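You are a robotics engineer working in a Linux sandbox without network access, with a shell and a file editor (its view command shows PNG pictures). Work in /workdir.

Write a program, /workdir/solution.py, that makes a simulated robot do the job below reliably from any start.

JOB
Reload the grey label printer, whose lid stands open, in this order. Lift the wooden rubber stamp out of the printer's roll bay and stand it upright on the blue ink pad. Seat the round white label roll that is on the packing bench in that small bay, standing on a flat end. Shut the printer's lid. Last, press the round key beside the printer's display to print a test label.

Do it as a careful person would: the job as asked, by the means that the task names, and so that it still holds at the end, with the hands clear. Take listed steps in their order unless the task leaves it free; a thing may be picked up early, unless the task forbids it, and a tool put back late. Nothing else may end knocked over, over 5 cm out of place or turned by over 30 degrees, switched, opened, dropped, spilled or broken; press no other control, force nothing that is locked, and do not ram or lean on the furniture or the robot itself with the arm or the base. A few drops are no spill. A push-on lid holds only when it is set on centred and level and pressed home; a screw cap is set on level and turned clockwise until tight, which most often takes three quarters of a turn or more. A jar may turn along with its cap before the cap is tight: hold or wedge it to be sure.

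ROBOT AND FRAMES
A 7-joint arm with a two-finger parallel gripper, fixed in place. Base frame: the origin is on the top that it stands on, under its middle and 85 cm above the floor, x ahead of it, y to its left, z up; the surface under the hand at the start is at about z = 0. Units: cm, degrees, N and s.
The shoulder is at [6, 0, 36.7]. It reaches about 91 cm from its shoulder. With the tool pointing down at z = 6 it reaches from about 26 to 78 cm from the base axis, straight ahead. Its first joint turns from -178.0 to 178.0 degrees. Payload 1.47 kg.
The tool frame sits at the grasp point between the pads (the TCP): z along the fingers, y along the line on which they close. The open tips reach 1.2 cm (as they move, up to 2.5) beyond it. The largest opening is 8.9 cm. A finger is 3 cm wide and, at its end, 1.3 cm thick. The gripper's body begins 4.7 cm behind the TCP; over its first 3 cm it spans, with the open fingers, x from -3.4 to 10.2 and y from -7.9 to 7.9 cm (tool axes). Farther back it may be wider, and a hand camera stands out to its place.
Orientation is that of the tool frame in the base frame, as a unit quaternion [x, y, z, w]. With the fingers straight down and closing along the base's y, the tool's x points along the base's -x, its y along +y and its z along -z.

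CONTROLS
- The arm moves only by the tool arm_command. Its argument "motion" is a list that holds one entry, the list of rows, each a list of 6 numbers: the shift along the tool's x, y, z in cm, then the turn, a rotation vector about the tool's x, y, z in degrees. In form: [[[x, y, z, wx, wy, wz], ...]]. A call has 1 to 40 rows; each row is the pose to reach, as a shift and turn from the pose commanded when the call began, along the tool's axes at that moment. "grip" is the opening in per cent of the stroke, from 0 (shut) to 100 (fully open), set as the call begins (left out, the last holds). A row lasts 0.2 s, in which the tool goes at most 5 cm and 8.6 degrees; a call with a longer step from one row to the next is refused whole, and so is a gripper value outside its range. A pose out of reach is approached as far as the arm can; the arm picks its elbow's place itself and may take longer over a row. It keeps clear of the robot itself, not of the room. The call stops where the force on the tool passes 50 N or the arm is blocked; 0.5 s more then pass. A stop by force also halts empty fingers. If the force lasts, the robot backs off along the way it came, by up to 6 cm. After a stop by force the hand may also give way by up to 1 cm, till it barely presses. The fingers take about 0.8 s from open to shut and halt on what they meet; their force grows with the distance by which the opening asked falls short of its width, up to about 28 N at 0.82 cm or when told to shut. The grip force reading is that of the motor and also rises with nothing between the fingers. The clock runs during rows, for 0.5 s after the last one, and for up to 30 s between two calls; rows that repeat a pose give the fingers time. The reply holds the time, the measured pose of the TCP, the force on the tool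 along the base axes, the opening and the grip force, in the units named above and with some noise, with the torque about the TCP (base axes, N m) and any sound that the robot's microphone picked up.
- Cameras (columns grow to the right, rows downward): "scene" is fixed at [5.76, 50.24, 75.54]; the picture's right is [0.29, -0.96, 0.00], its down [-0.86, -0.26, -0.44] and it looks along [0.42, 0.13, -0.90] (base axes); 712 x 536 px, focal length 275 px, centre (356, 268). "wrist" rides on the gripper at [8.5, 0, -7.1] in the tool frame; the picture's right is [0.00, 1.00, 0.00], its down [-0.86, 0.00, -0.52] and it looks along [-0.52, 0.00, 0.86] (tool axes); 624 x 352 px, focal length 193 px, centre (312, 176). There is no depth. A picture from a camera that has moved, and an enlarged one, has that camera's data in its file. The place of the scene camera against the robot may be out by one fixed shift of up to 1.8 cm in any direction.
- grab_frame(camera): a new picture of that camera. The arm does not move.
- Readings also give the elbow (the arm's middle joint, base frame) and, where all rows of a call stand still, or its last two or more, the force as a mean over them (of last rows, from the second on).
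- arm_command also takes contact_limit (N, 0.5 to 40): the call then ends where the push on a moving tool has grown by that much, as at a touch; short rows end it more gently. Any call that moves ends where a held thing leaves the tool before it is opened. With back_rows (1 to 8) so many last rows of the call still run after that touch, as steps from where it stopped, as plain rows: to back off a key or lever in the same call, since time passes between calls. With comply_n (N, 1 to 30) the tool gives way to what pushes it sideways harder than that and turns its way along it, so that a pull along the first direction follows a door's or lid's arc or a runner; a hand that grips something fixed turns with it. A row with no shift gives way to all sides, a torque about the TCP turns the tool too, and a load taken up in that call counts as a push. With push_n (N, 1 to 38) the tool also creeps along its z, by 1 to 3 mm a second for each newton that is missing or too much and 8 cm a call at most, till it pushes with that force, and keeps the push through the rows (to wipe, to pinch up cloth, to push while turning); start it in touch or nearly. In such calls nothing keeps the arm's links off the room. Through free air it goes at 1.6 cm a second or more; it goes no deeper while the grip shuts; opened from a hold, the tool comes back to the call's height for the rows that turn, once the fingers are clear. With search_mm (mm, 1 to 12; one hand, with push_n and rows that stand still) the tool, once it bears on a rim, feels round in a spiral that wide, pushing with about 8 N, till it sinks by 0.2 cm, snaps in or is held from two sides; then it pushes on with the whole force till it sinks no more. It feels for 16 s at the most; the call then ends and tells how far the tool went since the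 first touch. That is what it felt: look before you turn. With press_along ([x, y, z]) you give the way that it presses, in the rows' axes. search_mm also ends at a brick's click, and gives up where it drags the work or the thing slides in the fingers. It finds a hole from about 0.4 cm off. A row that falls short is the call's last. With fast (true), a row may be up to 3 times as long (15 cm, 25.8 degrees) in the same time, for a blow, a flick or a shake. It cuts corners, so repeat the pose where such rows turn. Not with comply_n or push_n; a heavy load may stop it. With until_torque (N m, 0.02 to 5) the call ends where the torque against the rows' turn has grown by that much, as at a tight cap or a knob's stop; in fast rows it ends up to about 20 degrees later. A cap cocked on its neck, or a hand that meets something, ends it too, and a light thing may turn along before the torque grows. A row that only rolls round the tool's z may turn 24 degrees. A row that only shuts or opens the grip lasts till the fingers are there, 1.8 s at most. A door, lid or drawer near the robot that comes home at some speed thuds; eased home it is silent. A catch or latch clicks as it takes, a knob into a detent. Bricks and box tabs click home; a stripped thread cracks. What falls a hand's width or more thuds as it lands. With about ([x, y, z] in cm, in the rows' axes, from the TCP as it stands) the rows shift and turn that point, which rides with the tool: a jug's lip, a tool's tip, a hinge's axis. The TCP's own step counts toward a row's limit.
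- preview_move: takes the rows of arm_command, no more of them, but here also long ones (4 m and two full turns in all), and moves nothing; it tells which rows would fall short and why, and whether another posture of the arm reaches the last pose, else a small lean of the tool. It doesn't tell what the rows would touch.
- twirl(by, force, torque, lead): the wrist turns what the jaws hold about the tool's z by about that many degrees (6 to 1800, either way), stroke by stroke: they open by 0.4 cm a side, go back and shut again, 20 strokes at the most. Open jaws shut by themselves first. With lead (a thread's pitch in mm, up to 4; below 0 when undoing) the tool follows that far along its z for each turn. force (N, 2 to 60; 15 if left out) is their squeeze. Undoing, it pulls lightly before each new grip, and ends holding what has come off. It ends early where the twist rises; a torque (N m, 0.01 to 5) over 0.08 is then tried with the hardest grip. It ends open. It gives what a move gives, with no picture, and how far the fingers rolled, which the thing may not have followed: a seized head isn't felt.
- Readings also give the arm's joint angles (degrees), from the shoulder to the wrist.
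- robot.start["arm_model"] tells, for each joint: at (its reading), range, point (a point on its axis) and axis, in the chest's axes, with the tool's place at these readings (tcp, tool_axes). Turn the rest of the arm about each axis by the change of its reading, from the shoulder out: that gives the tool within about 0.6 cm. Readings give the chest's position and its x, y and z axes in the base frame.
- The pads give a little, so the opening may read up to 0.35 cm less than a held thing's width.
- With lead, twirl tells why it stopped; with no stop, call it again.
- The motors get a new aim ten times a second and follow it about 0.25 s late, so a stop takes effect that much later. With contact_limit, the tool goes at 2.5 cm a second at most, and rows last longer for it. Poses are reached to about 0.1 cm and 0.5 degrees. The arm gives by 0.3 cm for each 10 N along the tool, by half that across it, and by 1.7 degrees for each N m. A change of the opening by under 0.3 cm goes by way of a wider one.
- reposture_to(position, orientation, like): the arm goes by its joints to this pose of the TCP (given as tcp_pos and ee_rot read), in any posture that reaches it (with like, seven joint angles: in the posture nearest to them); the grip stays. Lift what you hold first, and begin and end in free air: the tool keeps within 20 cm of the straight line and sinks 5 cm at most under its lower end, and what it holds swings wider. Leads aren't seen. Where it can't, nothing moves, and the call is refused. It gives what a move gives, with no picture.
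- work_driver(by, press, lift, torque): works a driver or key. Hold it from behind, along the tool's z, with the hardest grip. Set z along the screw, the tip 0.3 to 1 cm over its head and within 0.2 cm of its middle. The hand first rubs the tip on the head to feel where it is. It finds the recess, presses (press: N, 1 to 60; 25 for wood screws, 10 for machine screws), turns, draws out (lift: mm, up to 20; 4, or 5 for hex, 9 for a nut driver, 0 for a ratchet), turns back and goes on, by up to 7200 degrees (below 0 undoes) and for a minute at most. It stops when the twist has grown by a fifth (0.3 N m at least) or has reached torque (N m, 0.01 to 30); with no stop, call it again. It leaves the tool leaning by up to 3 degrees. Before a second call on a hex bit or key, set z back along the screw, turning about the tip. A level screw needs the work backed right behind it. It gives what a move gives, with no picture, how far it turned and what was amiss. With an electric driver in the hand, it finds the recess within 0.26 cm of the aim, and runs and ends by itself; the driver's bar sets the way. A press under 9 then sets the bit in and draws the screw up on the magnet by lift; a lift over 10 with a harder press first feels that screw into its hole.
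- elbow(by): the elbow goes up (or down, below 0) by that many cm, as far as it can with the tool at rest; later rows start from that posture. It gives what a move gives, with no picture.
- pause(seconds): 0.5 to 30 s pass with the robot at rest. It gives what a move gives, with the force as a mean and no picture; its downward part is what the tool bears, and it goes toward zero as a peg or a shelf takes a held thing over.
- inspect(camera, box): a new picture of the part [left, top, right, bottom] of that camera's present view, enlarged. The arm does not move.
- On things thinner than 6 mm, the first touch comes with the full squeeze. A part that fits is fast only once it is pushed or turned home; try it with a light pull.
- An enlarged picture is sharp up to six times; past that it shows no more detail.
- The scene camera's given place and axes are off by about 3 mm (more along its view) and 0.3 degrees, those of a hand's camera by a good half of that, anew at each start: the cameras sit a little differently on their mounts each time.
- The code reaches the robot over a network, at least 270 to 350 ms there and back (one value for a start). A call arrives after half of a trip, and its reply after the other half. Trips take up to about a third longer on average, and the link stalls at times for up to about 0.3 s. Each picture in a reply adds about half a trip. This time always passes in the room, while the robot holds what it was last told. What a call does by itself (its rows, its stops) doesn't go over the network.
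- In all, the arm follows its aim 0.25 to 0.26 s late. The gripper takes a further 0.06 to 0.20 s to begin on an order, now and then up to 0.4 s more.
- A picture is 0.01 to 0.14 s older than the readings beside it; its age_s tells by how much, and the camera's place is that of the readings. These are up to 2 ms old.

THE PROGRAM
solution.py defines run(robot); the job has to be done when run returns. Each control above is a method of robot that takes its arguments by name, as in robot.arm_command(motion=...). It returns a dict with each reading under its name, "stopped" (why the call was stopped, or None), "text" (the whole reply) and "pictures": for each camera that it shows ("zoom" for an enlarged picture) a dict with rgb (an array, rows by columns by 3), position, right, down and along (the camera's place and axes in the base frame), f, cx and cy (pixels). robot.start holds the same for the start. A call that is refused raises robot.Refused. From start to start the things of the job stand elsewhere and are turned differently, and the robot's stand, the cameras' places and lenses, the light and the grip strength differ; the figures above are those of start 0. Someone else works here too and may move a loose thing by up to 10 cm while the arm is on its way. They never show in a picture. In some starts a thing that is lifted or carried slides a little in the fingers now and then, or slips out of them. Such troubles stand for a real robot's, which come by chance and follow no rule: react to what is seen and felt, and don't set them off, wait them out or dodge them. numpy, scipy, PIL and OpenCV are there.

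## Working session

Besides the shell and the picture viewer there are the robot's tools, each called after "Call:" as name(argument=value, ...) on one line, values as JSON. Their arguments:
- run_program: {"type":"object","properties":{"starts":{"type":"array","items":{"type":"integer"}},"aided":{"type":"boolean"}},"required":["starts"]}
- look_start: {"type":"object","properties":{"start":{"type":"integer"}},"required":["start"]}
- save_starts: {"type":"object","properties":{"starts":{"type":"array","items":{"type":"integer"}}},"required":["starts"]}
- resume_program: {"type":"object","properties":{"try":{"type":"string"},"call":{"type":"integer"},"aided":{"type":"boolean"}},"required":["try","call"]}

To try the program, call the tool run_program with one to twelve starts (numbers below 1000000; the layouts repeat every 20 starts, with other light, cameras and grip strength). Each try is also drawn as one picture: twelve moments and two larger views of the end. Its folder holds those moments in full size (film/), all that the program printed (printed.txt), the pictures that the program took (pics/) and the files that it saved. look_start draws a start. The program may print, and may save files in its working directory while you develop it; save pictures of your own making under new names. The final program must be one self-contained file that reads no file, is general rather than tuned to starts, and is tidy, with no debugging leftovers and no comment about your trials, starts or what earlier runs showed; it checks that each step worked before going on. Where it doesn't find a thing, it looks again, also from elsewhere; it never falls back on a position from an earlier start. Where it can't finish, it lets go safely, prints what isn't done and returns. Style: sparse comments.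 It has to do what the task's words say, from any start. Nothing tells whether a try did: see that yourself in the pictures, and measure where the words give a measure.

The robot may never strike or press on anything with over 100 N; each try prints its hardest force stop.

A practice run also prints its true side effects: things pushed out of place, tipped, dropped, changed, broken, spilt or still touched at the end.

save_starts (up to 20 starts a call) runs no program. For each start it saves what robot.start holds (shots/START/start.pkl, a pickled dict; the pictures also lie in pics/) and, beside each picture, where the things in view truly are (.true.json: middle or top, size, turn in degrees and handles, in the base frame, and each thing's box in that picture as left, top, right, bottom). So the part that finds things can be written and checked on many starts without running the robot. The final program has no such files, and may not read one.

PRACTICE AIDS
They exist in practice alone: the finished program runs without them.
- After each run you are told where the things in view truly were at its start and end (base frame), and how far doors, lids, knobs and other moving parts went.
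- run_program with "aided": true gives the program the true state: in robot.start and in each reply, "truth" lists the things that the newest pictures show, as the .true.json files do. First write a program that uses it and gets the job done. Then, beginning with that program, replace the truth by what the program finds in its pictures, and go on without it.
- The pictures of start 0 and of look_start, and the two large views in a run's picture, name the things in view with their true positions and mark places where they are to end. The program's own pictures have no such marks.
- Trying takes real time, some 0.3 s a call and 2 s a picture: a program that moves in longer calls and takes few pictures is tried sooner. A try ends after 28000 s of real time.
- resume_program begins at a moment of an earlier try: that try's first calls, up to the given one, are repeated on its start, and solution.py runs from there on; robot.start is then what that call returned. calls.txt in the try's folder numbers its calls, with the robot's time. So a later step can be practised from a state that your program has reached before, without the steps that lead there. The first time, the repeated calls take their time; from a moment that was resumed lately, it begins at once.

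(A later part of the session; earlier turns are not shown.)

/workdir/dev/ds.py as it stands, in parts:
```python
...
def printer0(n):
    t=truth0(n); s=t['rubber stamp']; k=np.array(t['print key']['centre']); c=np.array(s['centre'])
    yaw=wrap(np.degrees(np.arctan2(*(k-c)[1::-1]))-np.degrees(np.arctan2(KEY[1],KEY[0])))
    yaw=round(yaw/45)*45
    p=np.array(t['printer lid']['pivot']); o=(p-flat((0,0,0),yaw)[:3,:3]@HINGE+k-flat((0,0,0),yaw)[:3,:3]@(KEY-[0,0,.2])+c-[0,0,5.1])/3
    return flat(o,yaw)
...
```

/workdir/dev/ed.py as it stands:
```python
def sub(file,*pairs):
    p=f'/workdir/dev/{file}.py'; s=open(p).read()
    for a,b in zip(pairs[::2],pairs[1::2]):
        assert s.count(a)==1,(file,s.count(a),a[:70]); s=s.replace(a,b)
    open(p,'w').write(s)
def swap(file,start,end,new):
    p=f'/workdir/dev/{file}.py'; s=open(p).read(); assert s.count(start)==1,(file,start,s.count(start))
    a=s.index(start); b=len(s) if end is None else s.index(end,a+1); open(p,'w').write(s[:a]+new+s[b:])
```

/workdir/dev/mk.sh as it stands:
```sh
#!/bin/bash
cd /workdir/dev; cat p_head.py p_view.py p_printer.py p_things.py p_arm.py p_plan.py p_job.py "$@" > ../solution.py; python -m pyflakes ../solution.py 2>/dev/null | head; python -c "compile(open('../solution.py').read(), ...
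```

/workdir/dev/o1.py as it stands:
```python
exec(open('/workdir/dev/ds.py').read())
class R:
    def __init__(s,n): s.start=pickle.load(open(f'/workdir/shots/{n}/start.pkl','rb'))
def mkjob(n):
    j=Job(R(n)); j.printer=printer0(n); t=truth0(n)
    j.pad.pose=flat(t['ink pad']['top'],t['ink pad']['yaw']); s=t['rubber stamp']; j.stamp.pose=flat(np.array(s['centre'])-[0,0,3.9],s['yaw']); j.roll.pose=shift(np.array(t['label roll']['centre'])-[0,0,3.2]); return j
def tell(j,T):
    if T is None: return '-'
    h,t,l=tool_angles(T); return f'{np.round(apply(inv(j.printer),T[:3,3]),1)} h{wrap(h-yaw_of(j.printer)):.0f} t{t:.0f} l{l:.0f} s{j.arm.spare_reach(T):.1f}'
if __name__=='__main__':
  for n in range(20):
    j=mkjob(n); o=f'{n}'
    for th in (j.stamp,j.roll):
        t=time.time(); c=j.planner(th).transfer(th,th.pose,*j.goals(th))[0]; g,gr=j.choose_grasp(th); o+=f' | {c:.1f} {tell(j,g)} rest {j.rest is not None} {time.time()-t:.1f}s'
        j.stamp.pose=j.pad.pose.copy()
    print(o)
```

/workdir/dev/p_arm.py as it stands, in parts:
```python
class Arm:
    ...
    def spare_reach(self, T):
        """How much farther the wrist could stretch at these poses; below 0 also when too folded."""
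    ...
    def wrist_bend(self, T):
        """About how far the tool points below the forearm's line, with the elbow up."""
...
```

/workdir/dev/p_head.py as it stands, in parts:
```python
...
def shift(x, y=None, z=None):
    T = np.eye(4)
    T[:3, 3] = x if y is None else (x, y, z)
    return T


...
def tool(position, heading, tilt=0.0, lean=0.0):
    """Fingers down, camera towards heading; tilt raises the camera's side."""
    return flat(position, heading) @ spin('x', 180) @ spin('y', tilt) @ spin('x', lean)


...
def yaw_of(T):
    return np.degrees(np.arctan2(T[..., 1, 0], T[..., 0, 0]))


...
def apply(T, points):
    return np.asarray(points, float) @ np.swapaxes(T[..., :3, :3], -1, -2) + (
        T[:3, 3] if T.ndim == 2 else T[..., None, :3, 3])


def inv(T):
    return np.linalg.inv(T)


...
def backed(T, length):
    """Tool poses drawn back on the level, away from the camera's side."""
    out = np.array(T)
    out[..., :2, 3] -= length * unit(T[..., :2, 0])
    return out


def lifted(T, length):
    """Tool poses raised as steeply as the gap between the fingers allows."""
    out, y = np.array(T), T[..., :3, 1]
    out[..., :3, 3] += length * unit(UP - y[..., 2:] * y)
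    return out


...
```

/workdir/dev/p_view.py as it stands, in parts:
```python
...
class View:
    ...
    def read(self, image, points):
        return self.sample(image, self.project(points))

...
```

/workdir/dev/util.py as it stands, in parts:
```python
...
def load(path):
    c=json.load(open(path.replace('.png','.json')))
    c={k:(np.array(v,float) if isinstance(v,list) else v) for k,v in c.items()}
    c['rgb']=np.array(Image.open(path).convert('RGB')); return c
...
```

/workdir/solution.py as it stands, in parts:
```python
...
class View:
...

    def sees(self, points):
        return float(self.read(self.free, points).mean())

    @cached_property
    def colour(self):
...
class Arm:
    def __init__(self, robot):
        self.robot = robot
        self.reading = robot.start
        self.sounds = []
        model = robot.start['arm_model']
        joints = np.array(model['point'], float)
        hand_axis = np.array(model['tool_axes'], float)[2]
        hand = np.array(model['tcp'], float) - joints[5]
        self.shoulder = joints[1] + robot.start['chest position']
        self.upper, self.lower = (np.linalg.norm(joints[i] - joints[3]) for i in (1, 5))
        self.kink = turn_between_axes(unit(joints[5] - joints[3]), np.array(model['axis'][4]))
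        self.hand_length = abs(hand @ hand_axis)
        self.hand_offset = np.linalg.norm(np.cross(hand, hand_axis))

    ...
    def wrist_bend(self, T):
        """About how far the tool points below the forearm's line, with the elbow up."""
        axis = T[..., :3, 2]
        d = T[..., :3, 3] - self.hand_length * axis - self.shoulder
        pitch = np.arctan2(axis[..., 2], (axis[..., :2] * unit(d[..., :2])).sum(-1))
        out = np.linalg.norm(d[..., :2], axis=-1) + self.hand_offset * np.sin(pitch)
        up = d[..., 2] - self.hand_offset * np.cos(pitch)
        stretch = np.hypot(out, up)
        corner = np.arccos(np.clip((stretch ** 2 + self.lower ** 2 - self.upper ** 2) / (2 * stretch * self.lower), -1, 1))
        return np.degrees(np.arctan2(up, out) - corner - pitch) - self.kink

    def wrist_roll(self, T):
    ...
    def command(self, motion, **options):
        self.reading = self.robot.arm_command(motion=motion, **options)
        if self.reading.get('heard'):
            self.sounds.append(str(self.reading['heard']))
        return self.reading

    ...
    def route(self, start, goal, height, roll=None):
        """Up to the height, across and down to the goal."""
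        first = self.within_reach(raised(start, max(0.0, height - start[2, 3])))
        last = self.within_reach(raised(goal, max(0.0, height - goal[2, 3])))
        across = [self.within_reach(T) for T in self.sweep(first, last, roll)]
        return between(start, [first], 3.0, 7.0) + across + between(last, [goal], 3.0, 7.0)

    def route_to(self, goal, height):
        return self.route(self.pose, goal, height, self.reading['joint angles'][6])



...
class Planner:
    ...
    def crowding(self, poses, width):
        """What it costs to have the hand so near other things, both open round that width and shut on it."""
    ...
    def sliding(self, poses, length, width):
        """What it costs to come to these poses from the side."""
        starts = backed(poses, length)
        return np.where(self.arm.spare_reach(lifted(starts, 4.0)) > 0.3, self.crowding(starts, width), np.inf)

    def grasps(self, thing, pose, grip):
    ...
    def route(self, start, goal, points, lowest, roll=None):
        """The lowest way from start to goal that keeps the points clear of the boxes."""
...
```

```bash
cd /workdir/runs; ls -d 0*/ | wc -l; for d in 0*_start*; do [ -f $d/dev.log ] || continue; if grep -q -E 'left the tool|slipped out' $d/dev.log; then n=$(grep -c 'injected' $d/dev.log); m=$(grep -c -E '!!.*(left the tool|slipped out)' $d/dev.log); [ $m -gt $n ] && echo "$d inj $n all $m"; fi; done; grep -E 'EVENT|!!|pick_up|MOVED' 016_start152/dev.log | cut -c1-150 | head -20; grep -E 'EVENT|!!|locate|choose_grasp' 016_start149/dev.log 016_start141/dev.log -h | cut -c1-150
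```

```text
80
009_start19 inj 0 all 1
013_start64 inj 2 all 3
014_start109 inj 0 all 1
016_start152 inj 2 all 3
  60.6 pick_up w3.05 (2.5s)
  60.6   EVENT injected drop stamp [  2.2 -23.7  19.3]
  60.6   EVENT 69.4 None the held thing left the tool [  2.3 -23.8  22.3] w 0.0
  69.4 !! put_down Trouble the move was stopped: the held thing left the tool
 142.6 pick_up w3.0 (2.9s)
 146.3 !! put_down Trouble the stamp has slipped out
 148.1   EVENT 149.1 None stopped in row 1: the held thing left the tool; the commanded pose is now the measured one [  1.  -31.2  14.3] w 0.0
 199.8 pick_up w3.05 (1.6s)
 268.8 pick_up w8.01 (1.8s)
 268.8   EVENT injected drop roll [  4.5 -19.1  17.7]
 268.8   EVENT 278.6 None the held thing left the tool [  4.4 -19.1  20.6] w 0.0
 278.6 !! put_down Trouble the move was stopped: the held thing left the tool
 315.4 pick_up w8.35 (1.2s)
 386.2   EVENT 388.6 click  [ 0.  -1.  20.3] w 0.0
 408.5   EVENT 412.2 click stopped in row 14: the force on the tool changed by as much as was asked; the commanded pose now lies on the r [  4.5 -11.2
  20.1 locate ink pad at [ 12.7 -38.8   1.4] slant 0 err [ 0.01 -0.13 -0.05] true tilt None dyaw 1 q0.95 (1.6s)
  37.7 locate stamp at [0.  0.  4.5] slant 0 err [ 0.03 -0.07 -0.05] true tilt 0 dyaw 0 q1.38 (9.4s)
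  37.7 choose_grasp [0.  0.  7.6] h-70 t-0 l0 j116 s8.8 grip 3.1 rest None (0.7s)
  64.7   EVENT injected drop stamp [ 0.4 -8.1 18.4]
  64.7   EVENT 70.7 None the held thing left the tool [ 0.4 -8.1 21.5] w 0.0
  70.7 !! put_down Trouble the move was stopped: the held thing left the tool
  90.8 locate stamp at [1.1 0.9 2.8] slant 90 err [-0.04 -0.34 -0.05] true tilt 89 dyaw 0 q1.18 (10.4s)
  90.8 choose_grasp - grip None rest None (30.2s)
 133.0 locate stamp at [1.1 0.9 2.8] slant 90 err [ 0.04 -0.34 -0.05] true tilt 89 dyaw -0 q1.22 (5.8s)
 133.0 choose_grasp - grip None rest None (29.7s)
 176.0 locate stamp at [1.1 0.9 2.8] slant 90 err [ 0.02 -0.32 -0.05] true tilt 89 dyaw -0 q1.29 (7.5s)
 176.0 choose_grasp - grip None rest None (30.8s)
  22.1 locate ink pad at [ 19.4 -30.6   1.4] slant 0 err [ 0.    0.01 -0.03] true tilt None dyaw -0 q0.95 (1.6s)
  40.2 locate stamp at [-0.   0.   4.5] slant 0 err [ 0.06 -0.03 -0.03] true tilt 0 dyaw 0 q1.41 (11.8s)
  40.2 choose_grasp [-0.   0.   7.6] h-70 t-0 l0 j114 s8.1 grip 3.1 rest None (0.7s)
  72.9   EVENT injected drop stamp [ 19.5 -30.9  11.1]
  72.9   EVENT 81.0 None the held thing left the tool [ 19.6 -30.9  14. ] w 0.0
  81.0 !! put_down Trouble the move was stopped: the held thing left the tool
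 100.4 locate stamp at [ 16.3 -22.6   1.6] slant 90 err [ 0.18  0.08 -0.53] true tilt 93 dyaw -1 q1.20 (10.4s)
 100.4 choose_grasp [ 18.8 -25.2   4.5] h93 t-0 l0 j-76 s4.5 grip 1.9 rest [  4.3 -37.7   1.6] (31.5s)
 176.6 locate stamp at [  2.2 -40.    1.8] slant 85 err [ 0.07 -0.12  0.13] true tilt 89 dyaw 0 q1.33 (5.6s)
 176.6 choose_grasp [  1.1 -36.7   3.3] h-76 t45 l4 j96 s22.1 grip 3.1 rest [  2. -42.   0.] (8.3s)
 243.7 locate stamp at [  2.3 -42.2   3.3] slant 0 err [ 0.07  0.01 -0.03] true tilt 0 dyaw -1 q1.39 (5.9s)
 243.7 choose_grasp [  2.6 -42.9   6.4] h-65 t-0 l0 j67 s23.7 grip 3.1 rest None (1.0s)
 288.4 locate stamp at [ 19.5 -30.7   4.7] slant 0 err [ 0.1  -0.14 -0.03] true tilt 0 dyaw -0 q1.38 (6.1s)
 300.2 locate roll at [ 21.7 -43.1   3.2] slant 0 err [ 0.07 -0.08 -0.03] true tilt 0 q0.56 (1.6s)
 300.2 choose_grasp [ 21.7 -43.1   5.6] h5 t-0 l0 j-3 s4.7 grip 8.25 rest None (1.2s)
 326.0   EVENT injected drop roll [-0.2  2.5 17.3]
 326.0   EVENT 332.3 None the held thing left the tool [-0.1  2.6 20.3] w 0.02
 332.3 !! put_down Trouble the move was stopped: the held thing left the tool
 427.5 locate roll at [-0.9  2.5  5.4] slant 90 err [-0.07  0.06  0.15] true tilt 90 q0.53 (31.5s)
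 427.5 choose_grasp - grip None rest None (4.3s)
 551.7 locate roll at [-0.9  2.4  5.4] slant 90 err [-0.1   0.02  0.15] true tilt 90 q0.47 (39.5s)
 556.6 choose_grasp - grip None rest None (4.2s)
 642.3 locate roll at [-0.9  2.4  5.4] slant 90 err [-0.08  0.03  0.15] true tilt 90 q0.53 (30.1s)
 642.3 choose_grasp - grip None rest None (4.2s)
```

```bash
cd /workdir/dev; cat > o12.py <<'EOF'
__name__='x'; exec(open('/workdir/dev/o1.py').read())
for run in ('009_start19','013_start64','014_start109','016_start152'):
    P=inv(printer0(int(run.split('start')[1]))); print(run)
    L=open(f'/workdir/runs/{run}/dev.log').read().split('\n')
    for l in L:
        if re.search('injected|left the tool|slipped|pick_up|thud|locate (stamp|roll)',l) and '!!' not in l or 'slipped' in l: print('  ',l[:125])
EOF
python o12.py | head -60
```

```text
009_start19
     36.4 locate stamp at [-0.   0.   4.6] slant 0 err [ 0.13 -0.05  0.12] true tilt 0 dyaw -1 q0.99 (4.7s)
     61.9 pick_up w3.11 (3.6s)
     87.9   EVENT 90.2 None stopped in row 1: the held thing left the tool; the commanded pose is now the measured one [  6.3 -3
    136.7 locate stamp at [  4.3 -42.6   1.2] slant 90 err [ 0.22  0.12 -0.38] true tilt 89 dyaw -1 q0.87 (13.4s)
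    151.8 locate stamp at [  4.2 -42.6   1.4] slant 90 err [ 0.15  0.09 -0.17] true tilt 89 dyaw -0 q0.88 (1.9s)
    172.9 pick_up w3.11 (3.1s)
    194.9 locate stamp at [  4.2 -31.    1.5] slant 90 err [ 0.25  0.14 -0.11] true tilt 89 dyaw -0 q0.86 (3.0s)
    215.1 pick_up w3.12 (3.1s)
    218.7   EVENT 219.7 None stopped in row 1: the held thing left the tool; the commanded pose is now the measured one [  0.7 -
013_start64
     29.7 locate stamp at [0.1 0.1 4.5] slant 0 err [0.07 0.02 0.02] true tilt 0 dyaw -1 q1.41 (4.2s)
     47.1 pick_up w3.12 (1.5s)
     47.1   EVENT injected drop stamp [  0.5 -10.7  18.4]
     47.1   EVENT 53.5 None the held thing left the tool [  0.5 -10.7  21.4] w 0.01
     64.6 locate stamp at [-0.6 -7.9 12.9] slant 0 err [ 0.01  0.05 -0.34] true tilt 0 dyaw -1 q1.42 (3.0s)
     87.8 pick_up w3.12 (1.6s)
    115.0 locate stamp at [ 28.  -36.5   4.7] slant 0 err [-0.12 -0.13  0.02] true tilt 0 dyaw -0 q1.37 (4.5s)
    126.2 locate roll at [ 14.1 -37.5   3.2] slant 0 err [-0.04  0.02  0.02] true tilt 0 q0.55 (2.1s)
    145.7 pick_up w8.19 (2.1s)
    145.7   EVENT injected drop roll [  3.3 -20.8  17.5]
    145.7   EVENT 153.7 None the held thing left the tool [  3.3 -20.8  20.6] w 0.0
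    165.2 locate roll at [  3.8 -24.4   3.2] slant 0 err [-0.04  0.06  0.02] true tilt 0 q0.54 (2.0s)
    189.2 pick_up w8.36 (2.0s)
    281.4   EVENT 283.1 thud stopped in row 2: the held thing left the tool; the commanded pose is now the measured one [ 0.1 -0
    284.9 !! put_down Trouble the roll has slipped out
    296.8 locate roll at [-1.  -1.   4.4] slant 0 err [-0.04  0.05  0.02] true tilt 0 q0.58 (1.5s)
    318.2 pick_up w8.31 (1.7s)
    344.7 locate roll at [  5.9 -42.8   3.2] slant 0 err [-0.    0.06  0.02] true tilt 0 q0.52 (1.4s)
    363.0 pick_up w8.24 (1.7s)
    391.6 locate roll at [0.1 0.1 4.4] slant 0 err [-0.06  0.06  0.02] true tilt 0 q0.60 (1.7s)
014_start109
     35.4 locate stamp at [0.  0.1 4.5] slant 0 err [ 0.01 -0.05 -0.07] true tilt 0 dyaw 0 q1.43 (7.6s)
     60.5 pick_up w3.08 (2.0s)
     60.5   EVENT 66.3 thud  [  8.4 -31.1  18.4] w 0.0
     66.3   EVENT 67.4 None stopped in row 1: the held thing left the tool; the commanded pose is now the measured one [  8.5 -3
     86.3 locate stamp at [  1.8 -23.8   2.5] slant 72 err [0.1  0.11 0.06] true tilt 108 dyaw 3 q1.10 (6.6s)
    138.8 pick_up w1.71 (2.2s)
    199.5 locate stamp at [ -5.8 -34.1   1.6] slant 90 err [ 0.06  0.01 -0.07] true tilt 89 dyaw -0 q1.23 (3.3s)
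    223.6 pick_up w3.05 (1.0s)
    283.9 locate stamp at [-11.7 -28.1   3.3] slant 0 err [ 0.02  0.06 -0.07] true tilt 0 dyaw -0 q1.35 (5.7s)
    305.8 pick_up w3.14 (1.0s)
    334.6 locate stamp at [ 12.9 -38.4   4.7] slant 0 err [ 0.03  0.   -0.07] true tilt 0 dyaw 1 q1.28 (4.9s)
    346.9 locate roll at [-12.1 -44.5   3.2] slant 0 err [-0.04 -0.04 -0.07] true tilt 0 q0.56 (1.5s)
    366.2 pick_up w8.34 (0.9s)
    396.0 locate roll at [ 0.2 -0.   4.4] slant 0 err [-0.01  0.03 -0.07] true tilt 0 q0.59 (1.5s)
    407.0 locate stamp at [ 12.9 -38.3   4.7] slant 0 err [-0.04  0.04 -0.07] true tilt 0 dyaw 0 q1.34 (4.4s)
016_start152
     36.5 locate stamp at [-0.1  0.1  4.5] slant 0 err [ 0.1  -0.1  -0.04] true tilt 0 dyaw 0 q1.35 (8.8s)
     60.6 pick_up w3.05 (2.5s)
     60.6   EVENT injected drop stamp [  2.2 -23.7  19.3]
     60.6   EVENT 69.4 None the held thing left the tool [  2.3 -23.8  22.3] w 0.0
    103.9 locate stamp at [ 10.4 -25.5   2.7] slant 74 err [ 0.1  -0.2   0.28] true tilt 108 dyaw 14 q1.22 (16.5s)
    142.6 pick_up w3.0 (2.9s)
    146.3 !! put_down Trouble the stamp has slipped out
    148.1   EVENT 149.1 None stopped in row 1: the held thing left the tool; the commanded pose is now the measured one [  1.  -
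    158.3 locate stamp at [  2.3 -31.5   2.5] slant 72 err [ 0.1  -0.12  0.09] true tilt 108 dyaw 1 q1.22 (6.3s)
    199.8 pick_up w3.05 (1.6s)
    236.2 locate stamp at [ 21.  -29.2   4.7] slant 0 err [ 0.12 -0.12 -0.04] true tilt 0 dyaw -1 q1.29 (5.8s)
    248.8 locate roll at [-16.5 -39.6   3.2] slant 0 err [ 0.03  0.05 -0.04] true tilt 0 q0.56 (1.6s)
```

```bash
cd /workdir/dev; grep -E 'choose_grasp|pick_up|PREVIEW|!!|MOVED|EVENT|locate' ../runs/016_start135/dev.log | cut -c1-190; echo; grep -E 'choose_grasp|pick_up|PREVIEW|!!|MOVED|EVENT|locate' ../runs/016_start158/dev.log | cut -c1-170
```

```text
  23.4 locate ink pad at [  7.4 -39.8   1.4] slant 0 err [-0.04  0.02 -0.05] true tilt None dyaw 0 q0.98 (1.6s)
  41.4 locate stamp at [-0.1  0.2  4.5] slant 0 err [-0.06  0.01 -0.05] true tilt 0 dyaw -1 q1.44 (12.1s)
  41.4 choose_grasp [-0.4 -0.2  8.3] h49 t30 l0 j-105 s23.0 grip 3.1 rest None (4.3s)
  69.0 pick_up w3.14 (2.5s)
  69.0   EVENT injected drop stamp [ -0.8 -22.   19. ]
  69.0   EVENT 77.3 None the held thing left the tool [ -0.9 -22.   22. ] w 0.0
  77.3 !! put_down Trouble the move was stopped: the held thing left the tool
  99.0 locate stamp at [-10.7 -24.4   3.2] slant 58 err [-0.14  0.    0.04] true tilt 52 dyaw -1 q1.34 (13.3s)
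  99.0 choose_grasp [-11.7 -26.8   5.7] h-124 t-8 l-10 j51 s3.3 grip 3.1 rest None (5.8s)
 130.4 pick_up w3.11 (1.6s)
 148.8 locate ink pad at [  7.4 -39.8   1.4] slant 0 err [-0.02 -0.   -0.05] true tilt None dyaw 0 q0.97 (1.2s)
 179.5 locate stamp at [  7.8 -39.1   4.7] slant 0 err [-0.05 -0.07 -0.05] true tilt 0 dyaw 0 q1.34 (6.8s)
 191.7 locate roll at [ -8.8 -37.8   3.2] slant 0 err [-0.11  0.04 -0.05] true tilt 0 q0.53 (1.8s)
 191.7 choose_grasp [ -8.8 -37.7   5.5] h84 t-15 l0 j-157 s2.3 grip 8.25 rest None (1.6s)
 205.2   PREVIEW (row 2: the arm is stretched; short by 1.8 cm and 0.0 degrees; another posture of the arm reaches the last pos
 205.2 !! pick_up Trouble the arm cannot take that hold on the roll
 220.9 locate roll at [ -8.7 -37.9   3.2] slant 0 err [-0.    0.08 -0.05] true tilt 0 q0.55 (1.7s)
 220.9 choose_grasp [ -8.7 -37.8   5.5] h-103 t22 l0 j32 s3.6 grip 8.25 rest None (1.6s)
 245.0 pick_up w8.34 (1.5s)
 245.0   EVENT injected drop roll [ -7.6 -34.8  17.9]
 245.0   EVENT 253.1 None the held thing left the tool [ -7.6 -34.7  20.9] w 0.0
 253.1 !! put_down Trouble the move was stopped: the held thing left the tool
 266.0 locate roll at [ -7.9 -35.2   3.2] slant 0 err [-0.05  0.01 -0.05] true tilt 0 q0.51 (1.8s)
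 266.0 choose_grasp [ -7.9 -35.2   5.6] h-69 t8 l0 j-3 s2.5 grip 8.25 rest None (1.9s)
 289.7 pick_up w8.39 (1.4s)
 317.4 locate roll at [ 0.1 -0.1  4.4] slant 0 err [-0.    0.09 -0.05] true tilt 0 q0.57 (2.1s)
 332.9 locate stamp at [  7.8 -39.1   4.7] slant 0 err [-0.03 -0.05 -0.05] true tilt 0 dyaw 0 q1.34 (6.1s)
 359.7   EVENT 362.2 click  [ 0.  -1.  20.4] w 0.0
 382.1   EVENT 386.1 click stopped in row 15: the force on the tool changed by as much as was asked; the commanded pose now lies on the r [  4.5 -11.4  12.6] w 0.0

  26.9 locate ink pad at [ 42.1 -38.4   1.4] slant 0 err [-0.12 -0.15 -0.03] true tilt None dyaw -0 q0.95 (1.8s)
  50.8 locate stamp at [-0.   0.1  4.5] slant 0 err [-0.11 -0.11 -0.03] true tilt 0 dyaw 1 q1.40 (14.0s)
  50.8 choose_grasp [ 0.1 -0.4  8.3] h111 t30 l0 j-71 s17.8 grip 3.1 rest None (5.8s)
  80.2 pick_up w3.07 (2.3s)
  85.9   EVENT injected drop stamp [ 29.5 -30.8  18.9]
  85.9   EVENT 91.3 None the held thing left the tool [ 29.5 -31.   22. ] w 0.01
  91.3 !! put_down Trouble the move was stopped: the held thing left the tool
 136.2 locate stamp at [ 18.7 -15.8   2.5] slant 72 err [-0.09  0.07  0.1 ] true tilt 108 dyaw -1 q1.18 (22.9s)
 136.2 choose_grasp [ 17.3 -15.8   6.4] h-1 t-8 l0 j24 s5.6 grip 3.2 rest [ 15.7 -27.7   1.6] (22.9s)
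 178.6 !! pick_up Trouble the hand touched something on its way to the stamp
 192.9 locate stamp at [ 18.7 -16.    2.7] slant 75 err [-0.21 -0.06  0.29] true tilt 108 dyaw 13 q1.24 (5.9s)
 192.9 choose_grasp [ 17.6 -17.1   7.1] h90 t8 l16 j-70 s3.8 grip 1.9 rest [ 11.7 -27.7   1.6] (27.3s)
 240.9 pick_up w1.72 (3.1s)
 273.6 locate stamp at [ 14.2 -29.7   2.7] slant 75 err [-0.02  0.03  0.34] true tilt 108 dyaw -16 q1.27 (5.8s)
 273.6 choose_grasp [ 15.7 -32.4   3.3] h123 t53 l-6 j-123 s4.0 grip 3.1 rest [  6. -32.   0.] (29.1s)
 328.3 pick_up w3.09 (2.7s)
 366.7 locate stamp at [  6.1 -32.3   3.3] slant 0 err [-0.16 -0.09 -0.03] true tilt 0 dyaw 1 q1.42 (6.1s)
 366.7 choose_grasp [  5.9 -33.5   6.5] h81 t38 l0 j-80 s20.7 grip 3.1 rest None (7.3s)
 399.4 pick_up w3.07 (2.6s)
 427.7 locate stamp at [ 42.6 -38.1   4.7] slant 0 err [-0.05 -0.14 -0.03] true tilt 0 dyaw -0 q1.27 (4.9s)
 440.0 locate roll at [ 11.5 -50.2   3.2] slant 0 err [-0.13 -0.06 -0.03] true tilt 0 q0.53 (1.9s)
 440.0 choose_grasp [ 11.5 -50.2   5.6] h-128 t-0 l0 j118 s19.1 grip 8.25 rest None (0.9s)
 460.4 pick_up w8.4 (1.7s)
 460.4   EVENT injected drop roll [ -1.4 -21.1  17.5]
 460.4   EVENT 469.7 None the held thing left the tool [ -1.5 -21.1  20.4] w 0.02
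 469.7 !! put_down Trouble the move was stopped: the held thing left the tool
 486.6 locate roll at [ -2.7 -29.5   4.2] slant 90 err [-0.15 -0.01  0.15] true tilt 90 q0.51 (4.8s)
 486.6 choose_grasp [ -3.  -31.8   4.2] h83 t53 l0 j-83 s12.8 grip 8.25 rest [ 22. -28.   0.] (4.7s)
 518.2 pick_up w8.41 (2.3s)
 547.2 locate roll at [ 22.1 -28.3   3.2] slant 0 err [-0.08 -0.13 -0.03] true tilt 0 q0.55 (1.9s)
 547.2 choose_grasp [ 22.1 -28.3   5.6] h26 t-0 l0 j-14 s7.8 grip 8.25 rest None (1.2s)
 566.7 pick_up w8.41 (1.2s)
 597.9 locate roll at [-0.1 -0.   4.4] slant 0 err [-0.08 -0.02 -0.03] true tilt 0 q0.58 (2.3s)
 611.7 locate stamp at [ 42.5 -38.    4.7] slant 0 err [-0.05 -0.06 -0.03] true tilt 0 dyaw -0 q1.29 (7.4s)
 643.1   EVENT 645.7 click  [-0.  -1.5 20.3] w 0.02
 667.0   EVENT 670.7 click stopped in row 15: the force on the tool changed by as much as was asked; the commanded pose now lies on the r [  4.5 -11.4  12.5] w 0.02
```

```bash
cd /workdir/dev; cat > o12.py <<'EOF'
__name__='x'; exec(open('/workdir/dev/o1.py').read())
j=mkjob(15)
for run,a,b in (('016_start135',188,212),('015_start115',96,120)):
  for c,p,q,ja,w,f,st in pickle.load(open(f'/workdir/runs/{run}/joints.pkl','rb')):
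    if a<c<b:
        T=shift(p); T[:3,:3]=Rotation.from_quat(q).as_matrix(); print(c,tell(j,T),np.round(ja),round(float(j.arm.wrist_bend(T))),st[-1:])
print(j.robot.start['arm_model']['range'])
EOF
python o12.py
```

```text
191.7 [ -8.4 -36.7  20.8] h-105 t12 l-0 s3.5 [ 45.  71. -55.  58.  51.  62.  15.] 52 ['measure']
196.7 [ -8.4 -36.7  20.8] h-105 t12 l-0 s3.5 [ 45.  71. -55.  58.  51.  62.  15.] 52 ['pick_up']
202.4 [-10.2 -35.6  20.1] h37 t-1 l0 s1.0 [  30.   71.  -38.   41.   37.   76. -122.] 71 ['pick_up']
205.2 [ -9.  -40.9  13.6] h84 t-15 l-0 s0.9 [  29.   79.  -34.   40.   33.   53. -166.] 49 ['pick_up']
208.9 [ -9.  -40.9  13.6] h84 t-15 l-0 s0.9 [  30.   79.  -34.   40.   33.   53. -166.] 49 []
210.6 [ -9.  -41.   16.6] h84 t-15 l-0 s1.1 [  30.   76.  -34.   42.   32.   55. -166.] 51 []
211.9 [ -9.1 -40.9  20.6] h84 t-15 l-0 s1.2 [  31.   71.  -34.   44.   31.   57. -166.] 54 []
98.9 [ -8.6 -33.5  25.4] h90 t0 l-0 s1.9 [  26.   58.  -18.   50.   16.   73. -168.] 72 ['measure']
102.2 [ -8.6 -33.5  25.4] h90 t0 l-0 s1.9 [  26.   58.  -18.   50.   16.   73. -168.] 72 ['pick_up']
107.9 [ -8.6 -34.5  23.1] h-55 t0 l-0 s1.2 [ 32.  67. -38.  44.  36.  77. -29.] 72 ['pick_up']
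113.1 [ -8.  -37.3  20.3] h153 t-9 l0 s1.3 [ 33.  74. -50.  42.  57.  74. 116.] 62 ['pick_up']
115.5 [ -7.1 -40.4  13.4] h125 t-15 l-0 s0.9 [ 32.  83. -48.  39.  61.  59. 143.] 48 ['pick_up']
119.0 [ -7.1 -40.4  13.4] h125 t-15 l-0 s0.9 [ 32.  83. -48.  39.  61.  59. 143.] 48 []
[[-175.0, 175.0], [-116.0, 118.0], [-175.0, 175.0], [-3.0, 181.0], [-175.0, 175.0], [-95.0, 178.0], [-175.0, 175.0]]
```

```bash
cd /workdir/dev; cat > o12.py <<'EOF'
__name__='x'; exec(open('/workdir/dev/o1.py').read())
j=mkjob(15)
for p,h in (((-8.8,-37.7,5.5),84),((-8.8,-37.8,5.5),125),((-8.7,-38,5.5),85)):
    g=tool(apply(j.printer,p),yaw_of(j.printer)+h,-15)
    print([round(float(j.arm.spare_reach(T)),1) for T in (lifted(backed(g,3),4),backed(g,3),g)])
EOF
python o12.py
```

```text
[0.6, -0.2, 2.5]
[0.6, -0.2, 2.6]
[0.3, -0.5, 2.2]
```

```bash
cd /workdir/dev; cat > e1.py <<'EOF'
exec(open('ed.py').read())
sub('p_plan','''        return np.where(self.arm.spare_reach(lifted(starts, 4.0)) > 0.3, self.crowding(starts, width), np.inf)
''','''        spare = np.minimum(self.arm.spare_reach(starts), self.arm.spare_reach(lifted(starts, 4.0)))
        return np.where(spare > 1.0, self.crowding(starts, width), np.inf)
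''')
EOF
python e1.py; bash mk.sh; awk 'length>120{print FILENAME": "FNR": "length}' p_*.py; python - <<'EOF'
import ast,re
s=open('/workdir/solution.py').read(); t=ast.parse(s)
names=set()
for n in ast.walk(t):
    if isinstance(n,(ast.FunctionDef,ast.ClassDef)): names.add(n.name)
    if isinstance(n,ast.Assign):
        for x in n.targets:
            for y in ast.walk(x):
                if isinstance(y,ast.Name): names.add(y.id)
                if isinstance(y,ast.Attribute): names.add(y.attr)
for n in sorted(names):
    c=len(re.findall(r'\b'+n+r'\b',s))
    if c<2: print('unused',n)
print([ (n,len(re.findall(r'\b'+n+r'\b',s))) for n in ('sounds','sees','set_down','dead_ends')])
EOF
grep -n '#' ../solution.py; python -m pyflakes ../solution.py; python -m pycodestyle --max-line-length=120 ../solution.py | head
```

```text
1702 ../solution.py
p_arm.py: 55: 123
unused route_to
[('sounds', 2), ('sees', 2), ('set_down', 4), ('dead_ends', 3)]
19:# Printer frame: origin on the bench under the bay's middle, y towards the hinge.
27:# The stamp's and the roll's frames stand on the middle of the foot.
327:        # Overexposed wood turns pale yellow.
569:# Where the pads close on a thing and along which line (None: anywhere round its axis), how wide it is
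570:# there, how far the tips may reach past that point, how far beside the pads' middle, and at what cost.
653:        # One long side bears a paper strip, which doesn't show as wood.
690:                    # With the paper strip in sight, the spot is the handle alone.
936:        # A tilted tool that rolls far would flip the wrist over, so it straightens on the way.
1037:            # How far the tool would tilt rules out most pairs before any pose is worked out.
1172:    # Looking
1372:    # Moving things
1620:    # Lid and key
python3.13: No module named pyflakes
python3.13: No module named pycodestyle
```

```bash
cd /workdir/dev; grep -n 'sees\b' p_*.py; cat > e1.py <<'EOF'
exec(open('ed.py').read())
sub('p_arm','''        self.sounds = []
''','','''        if self.reading.get('heard'):
            self.sounds.append(str(self.reading['heard']))
''','','''
    def route_to(self, goal, height):
        return self.route(self.pose, goal, height, self.reading['joint angles'][6])
''','','''        corner = np.arccos(np.clip((stretch ** 2 + self.lower ** 2 - self.upper ** 2) / (2 * stretch * self.lower), -1, 1))
        return np.degrees(np.arctan2(up, out) - corner - pitch) - self.kink
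''','''        cosine = (stretch ** 2 + self.lower ** 2 - self.upper ** 2) / (2 * stretch * self.lower)
        return np.degrees(np.arctan2(up, out) - np.arccos(np.clip(cosine, -1, 1)) - pitch) - self.kink
''')
sub('p_view','''    def sees(self, points):
        return float(self.read(self.free, points).mean())

''','')
for p in ['p_head','p_view','p_printer','p_things','p_arm','p_plan','p_job']:
    s=open(p+'.py').read().strip('\n')+'\n'
    open(p+'.py','w').write(s if p=='p_head' else '\n\n'+s)
EOF
python e1.py; bash mk.sh; python - <<'EOF'
import re
s=open('/workdir/solution.py').read()
print(len(re.findall(r'\n\n\n\n',s)), re.findall(r'[^\n]\n\n(?:def|class) .*',s), re.findall(r'.* \n',s), max(map(len,s.split('\n'))))
import ast
t=ast.parse(s)
# unused args / locals
for f in ast.walk(t):
    if isinstance(f,ast.FunctionDef):
        loads={n.id for n in ast.walk(f) if isinstance(n,ast.Name) and isinstance(n.ctx,ast.Load)}
        st={n.id for n in ast.walk(f) if isinstance(n,ast.Name) and isinstance(n.ctx,ast.Store)}|{a.arg for a in f.args.args}
        u=st-loads-{'_','self'}
        if u: print(f.name,u)
EOF
```

```text
p_plan.py:106:        """Poses from which the hand's camera sees a point at about that angle to an axis, from a new side."""
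p_view.py:67:    def sees(self, points):
1692 ../solution.py
0 [] [] 120
best_sight {'pose'}
score {'boxes', 'guess'}
guesses {'boxes'}
```

```bash
cd /workdir/dev; cp ../solution.py final_a.py; tail -5 ../solution.py
```

```text
                self.let_go()


def run(robot):
    Job(robot).run()
```

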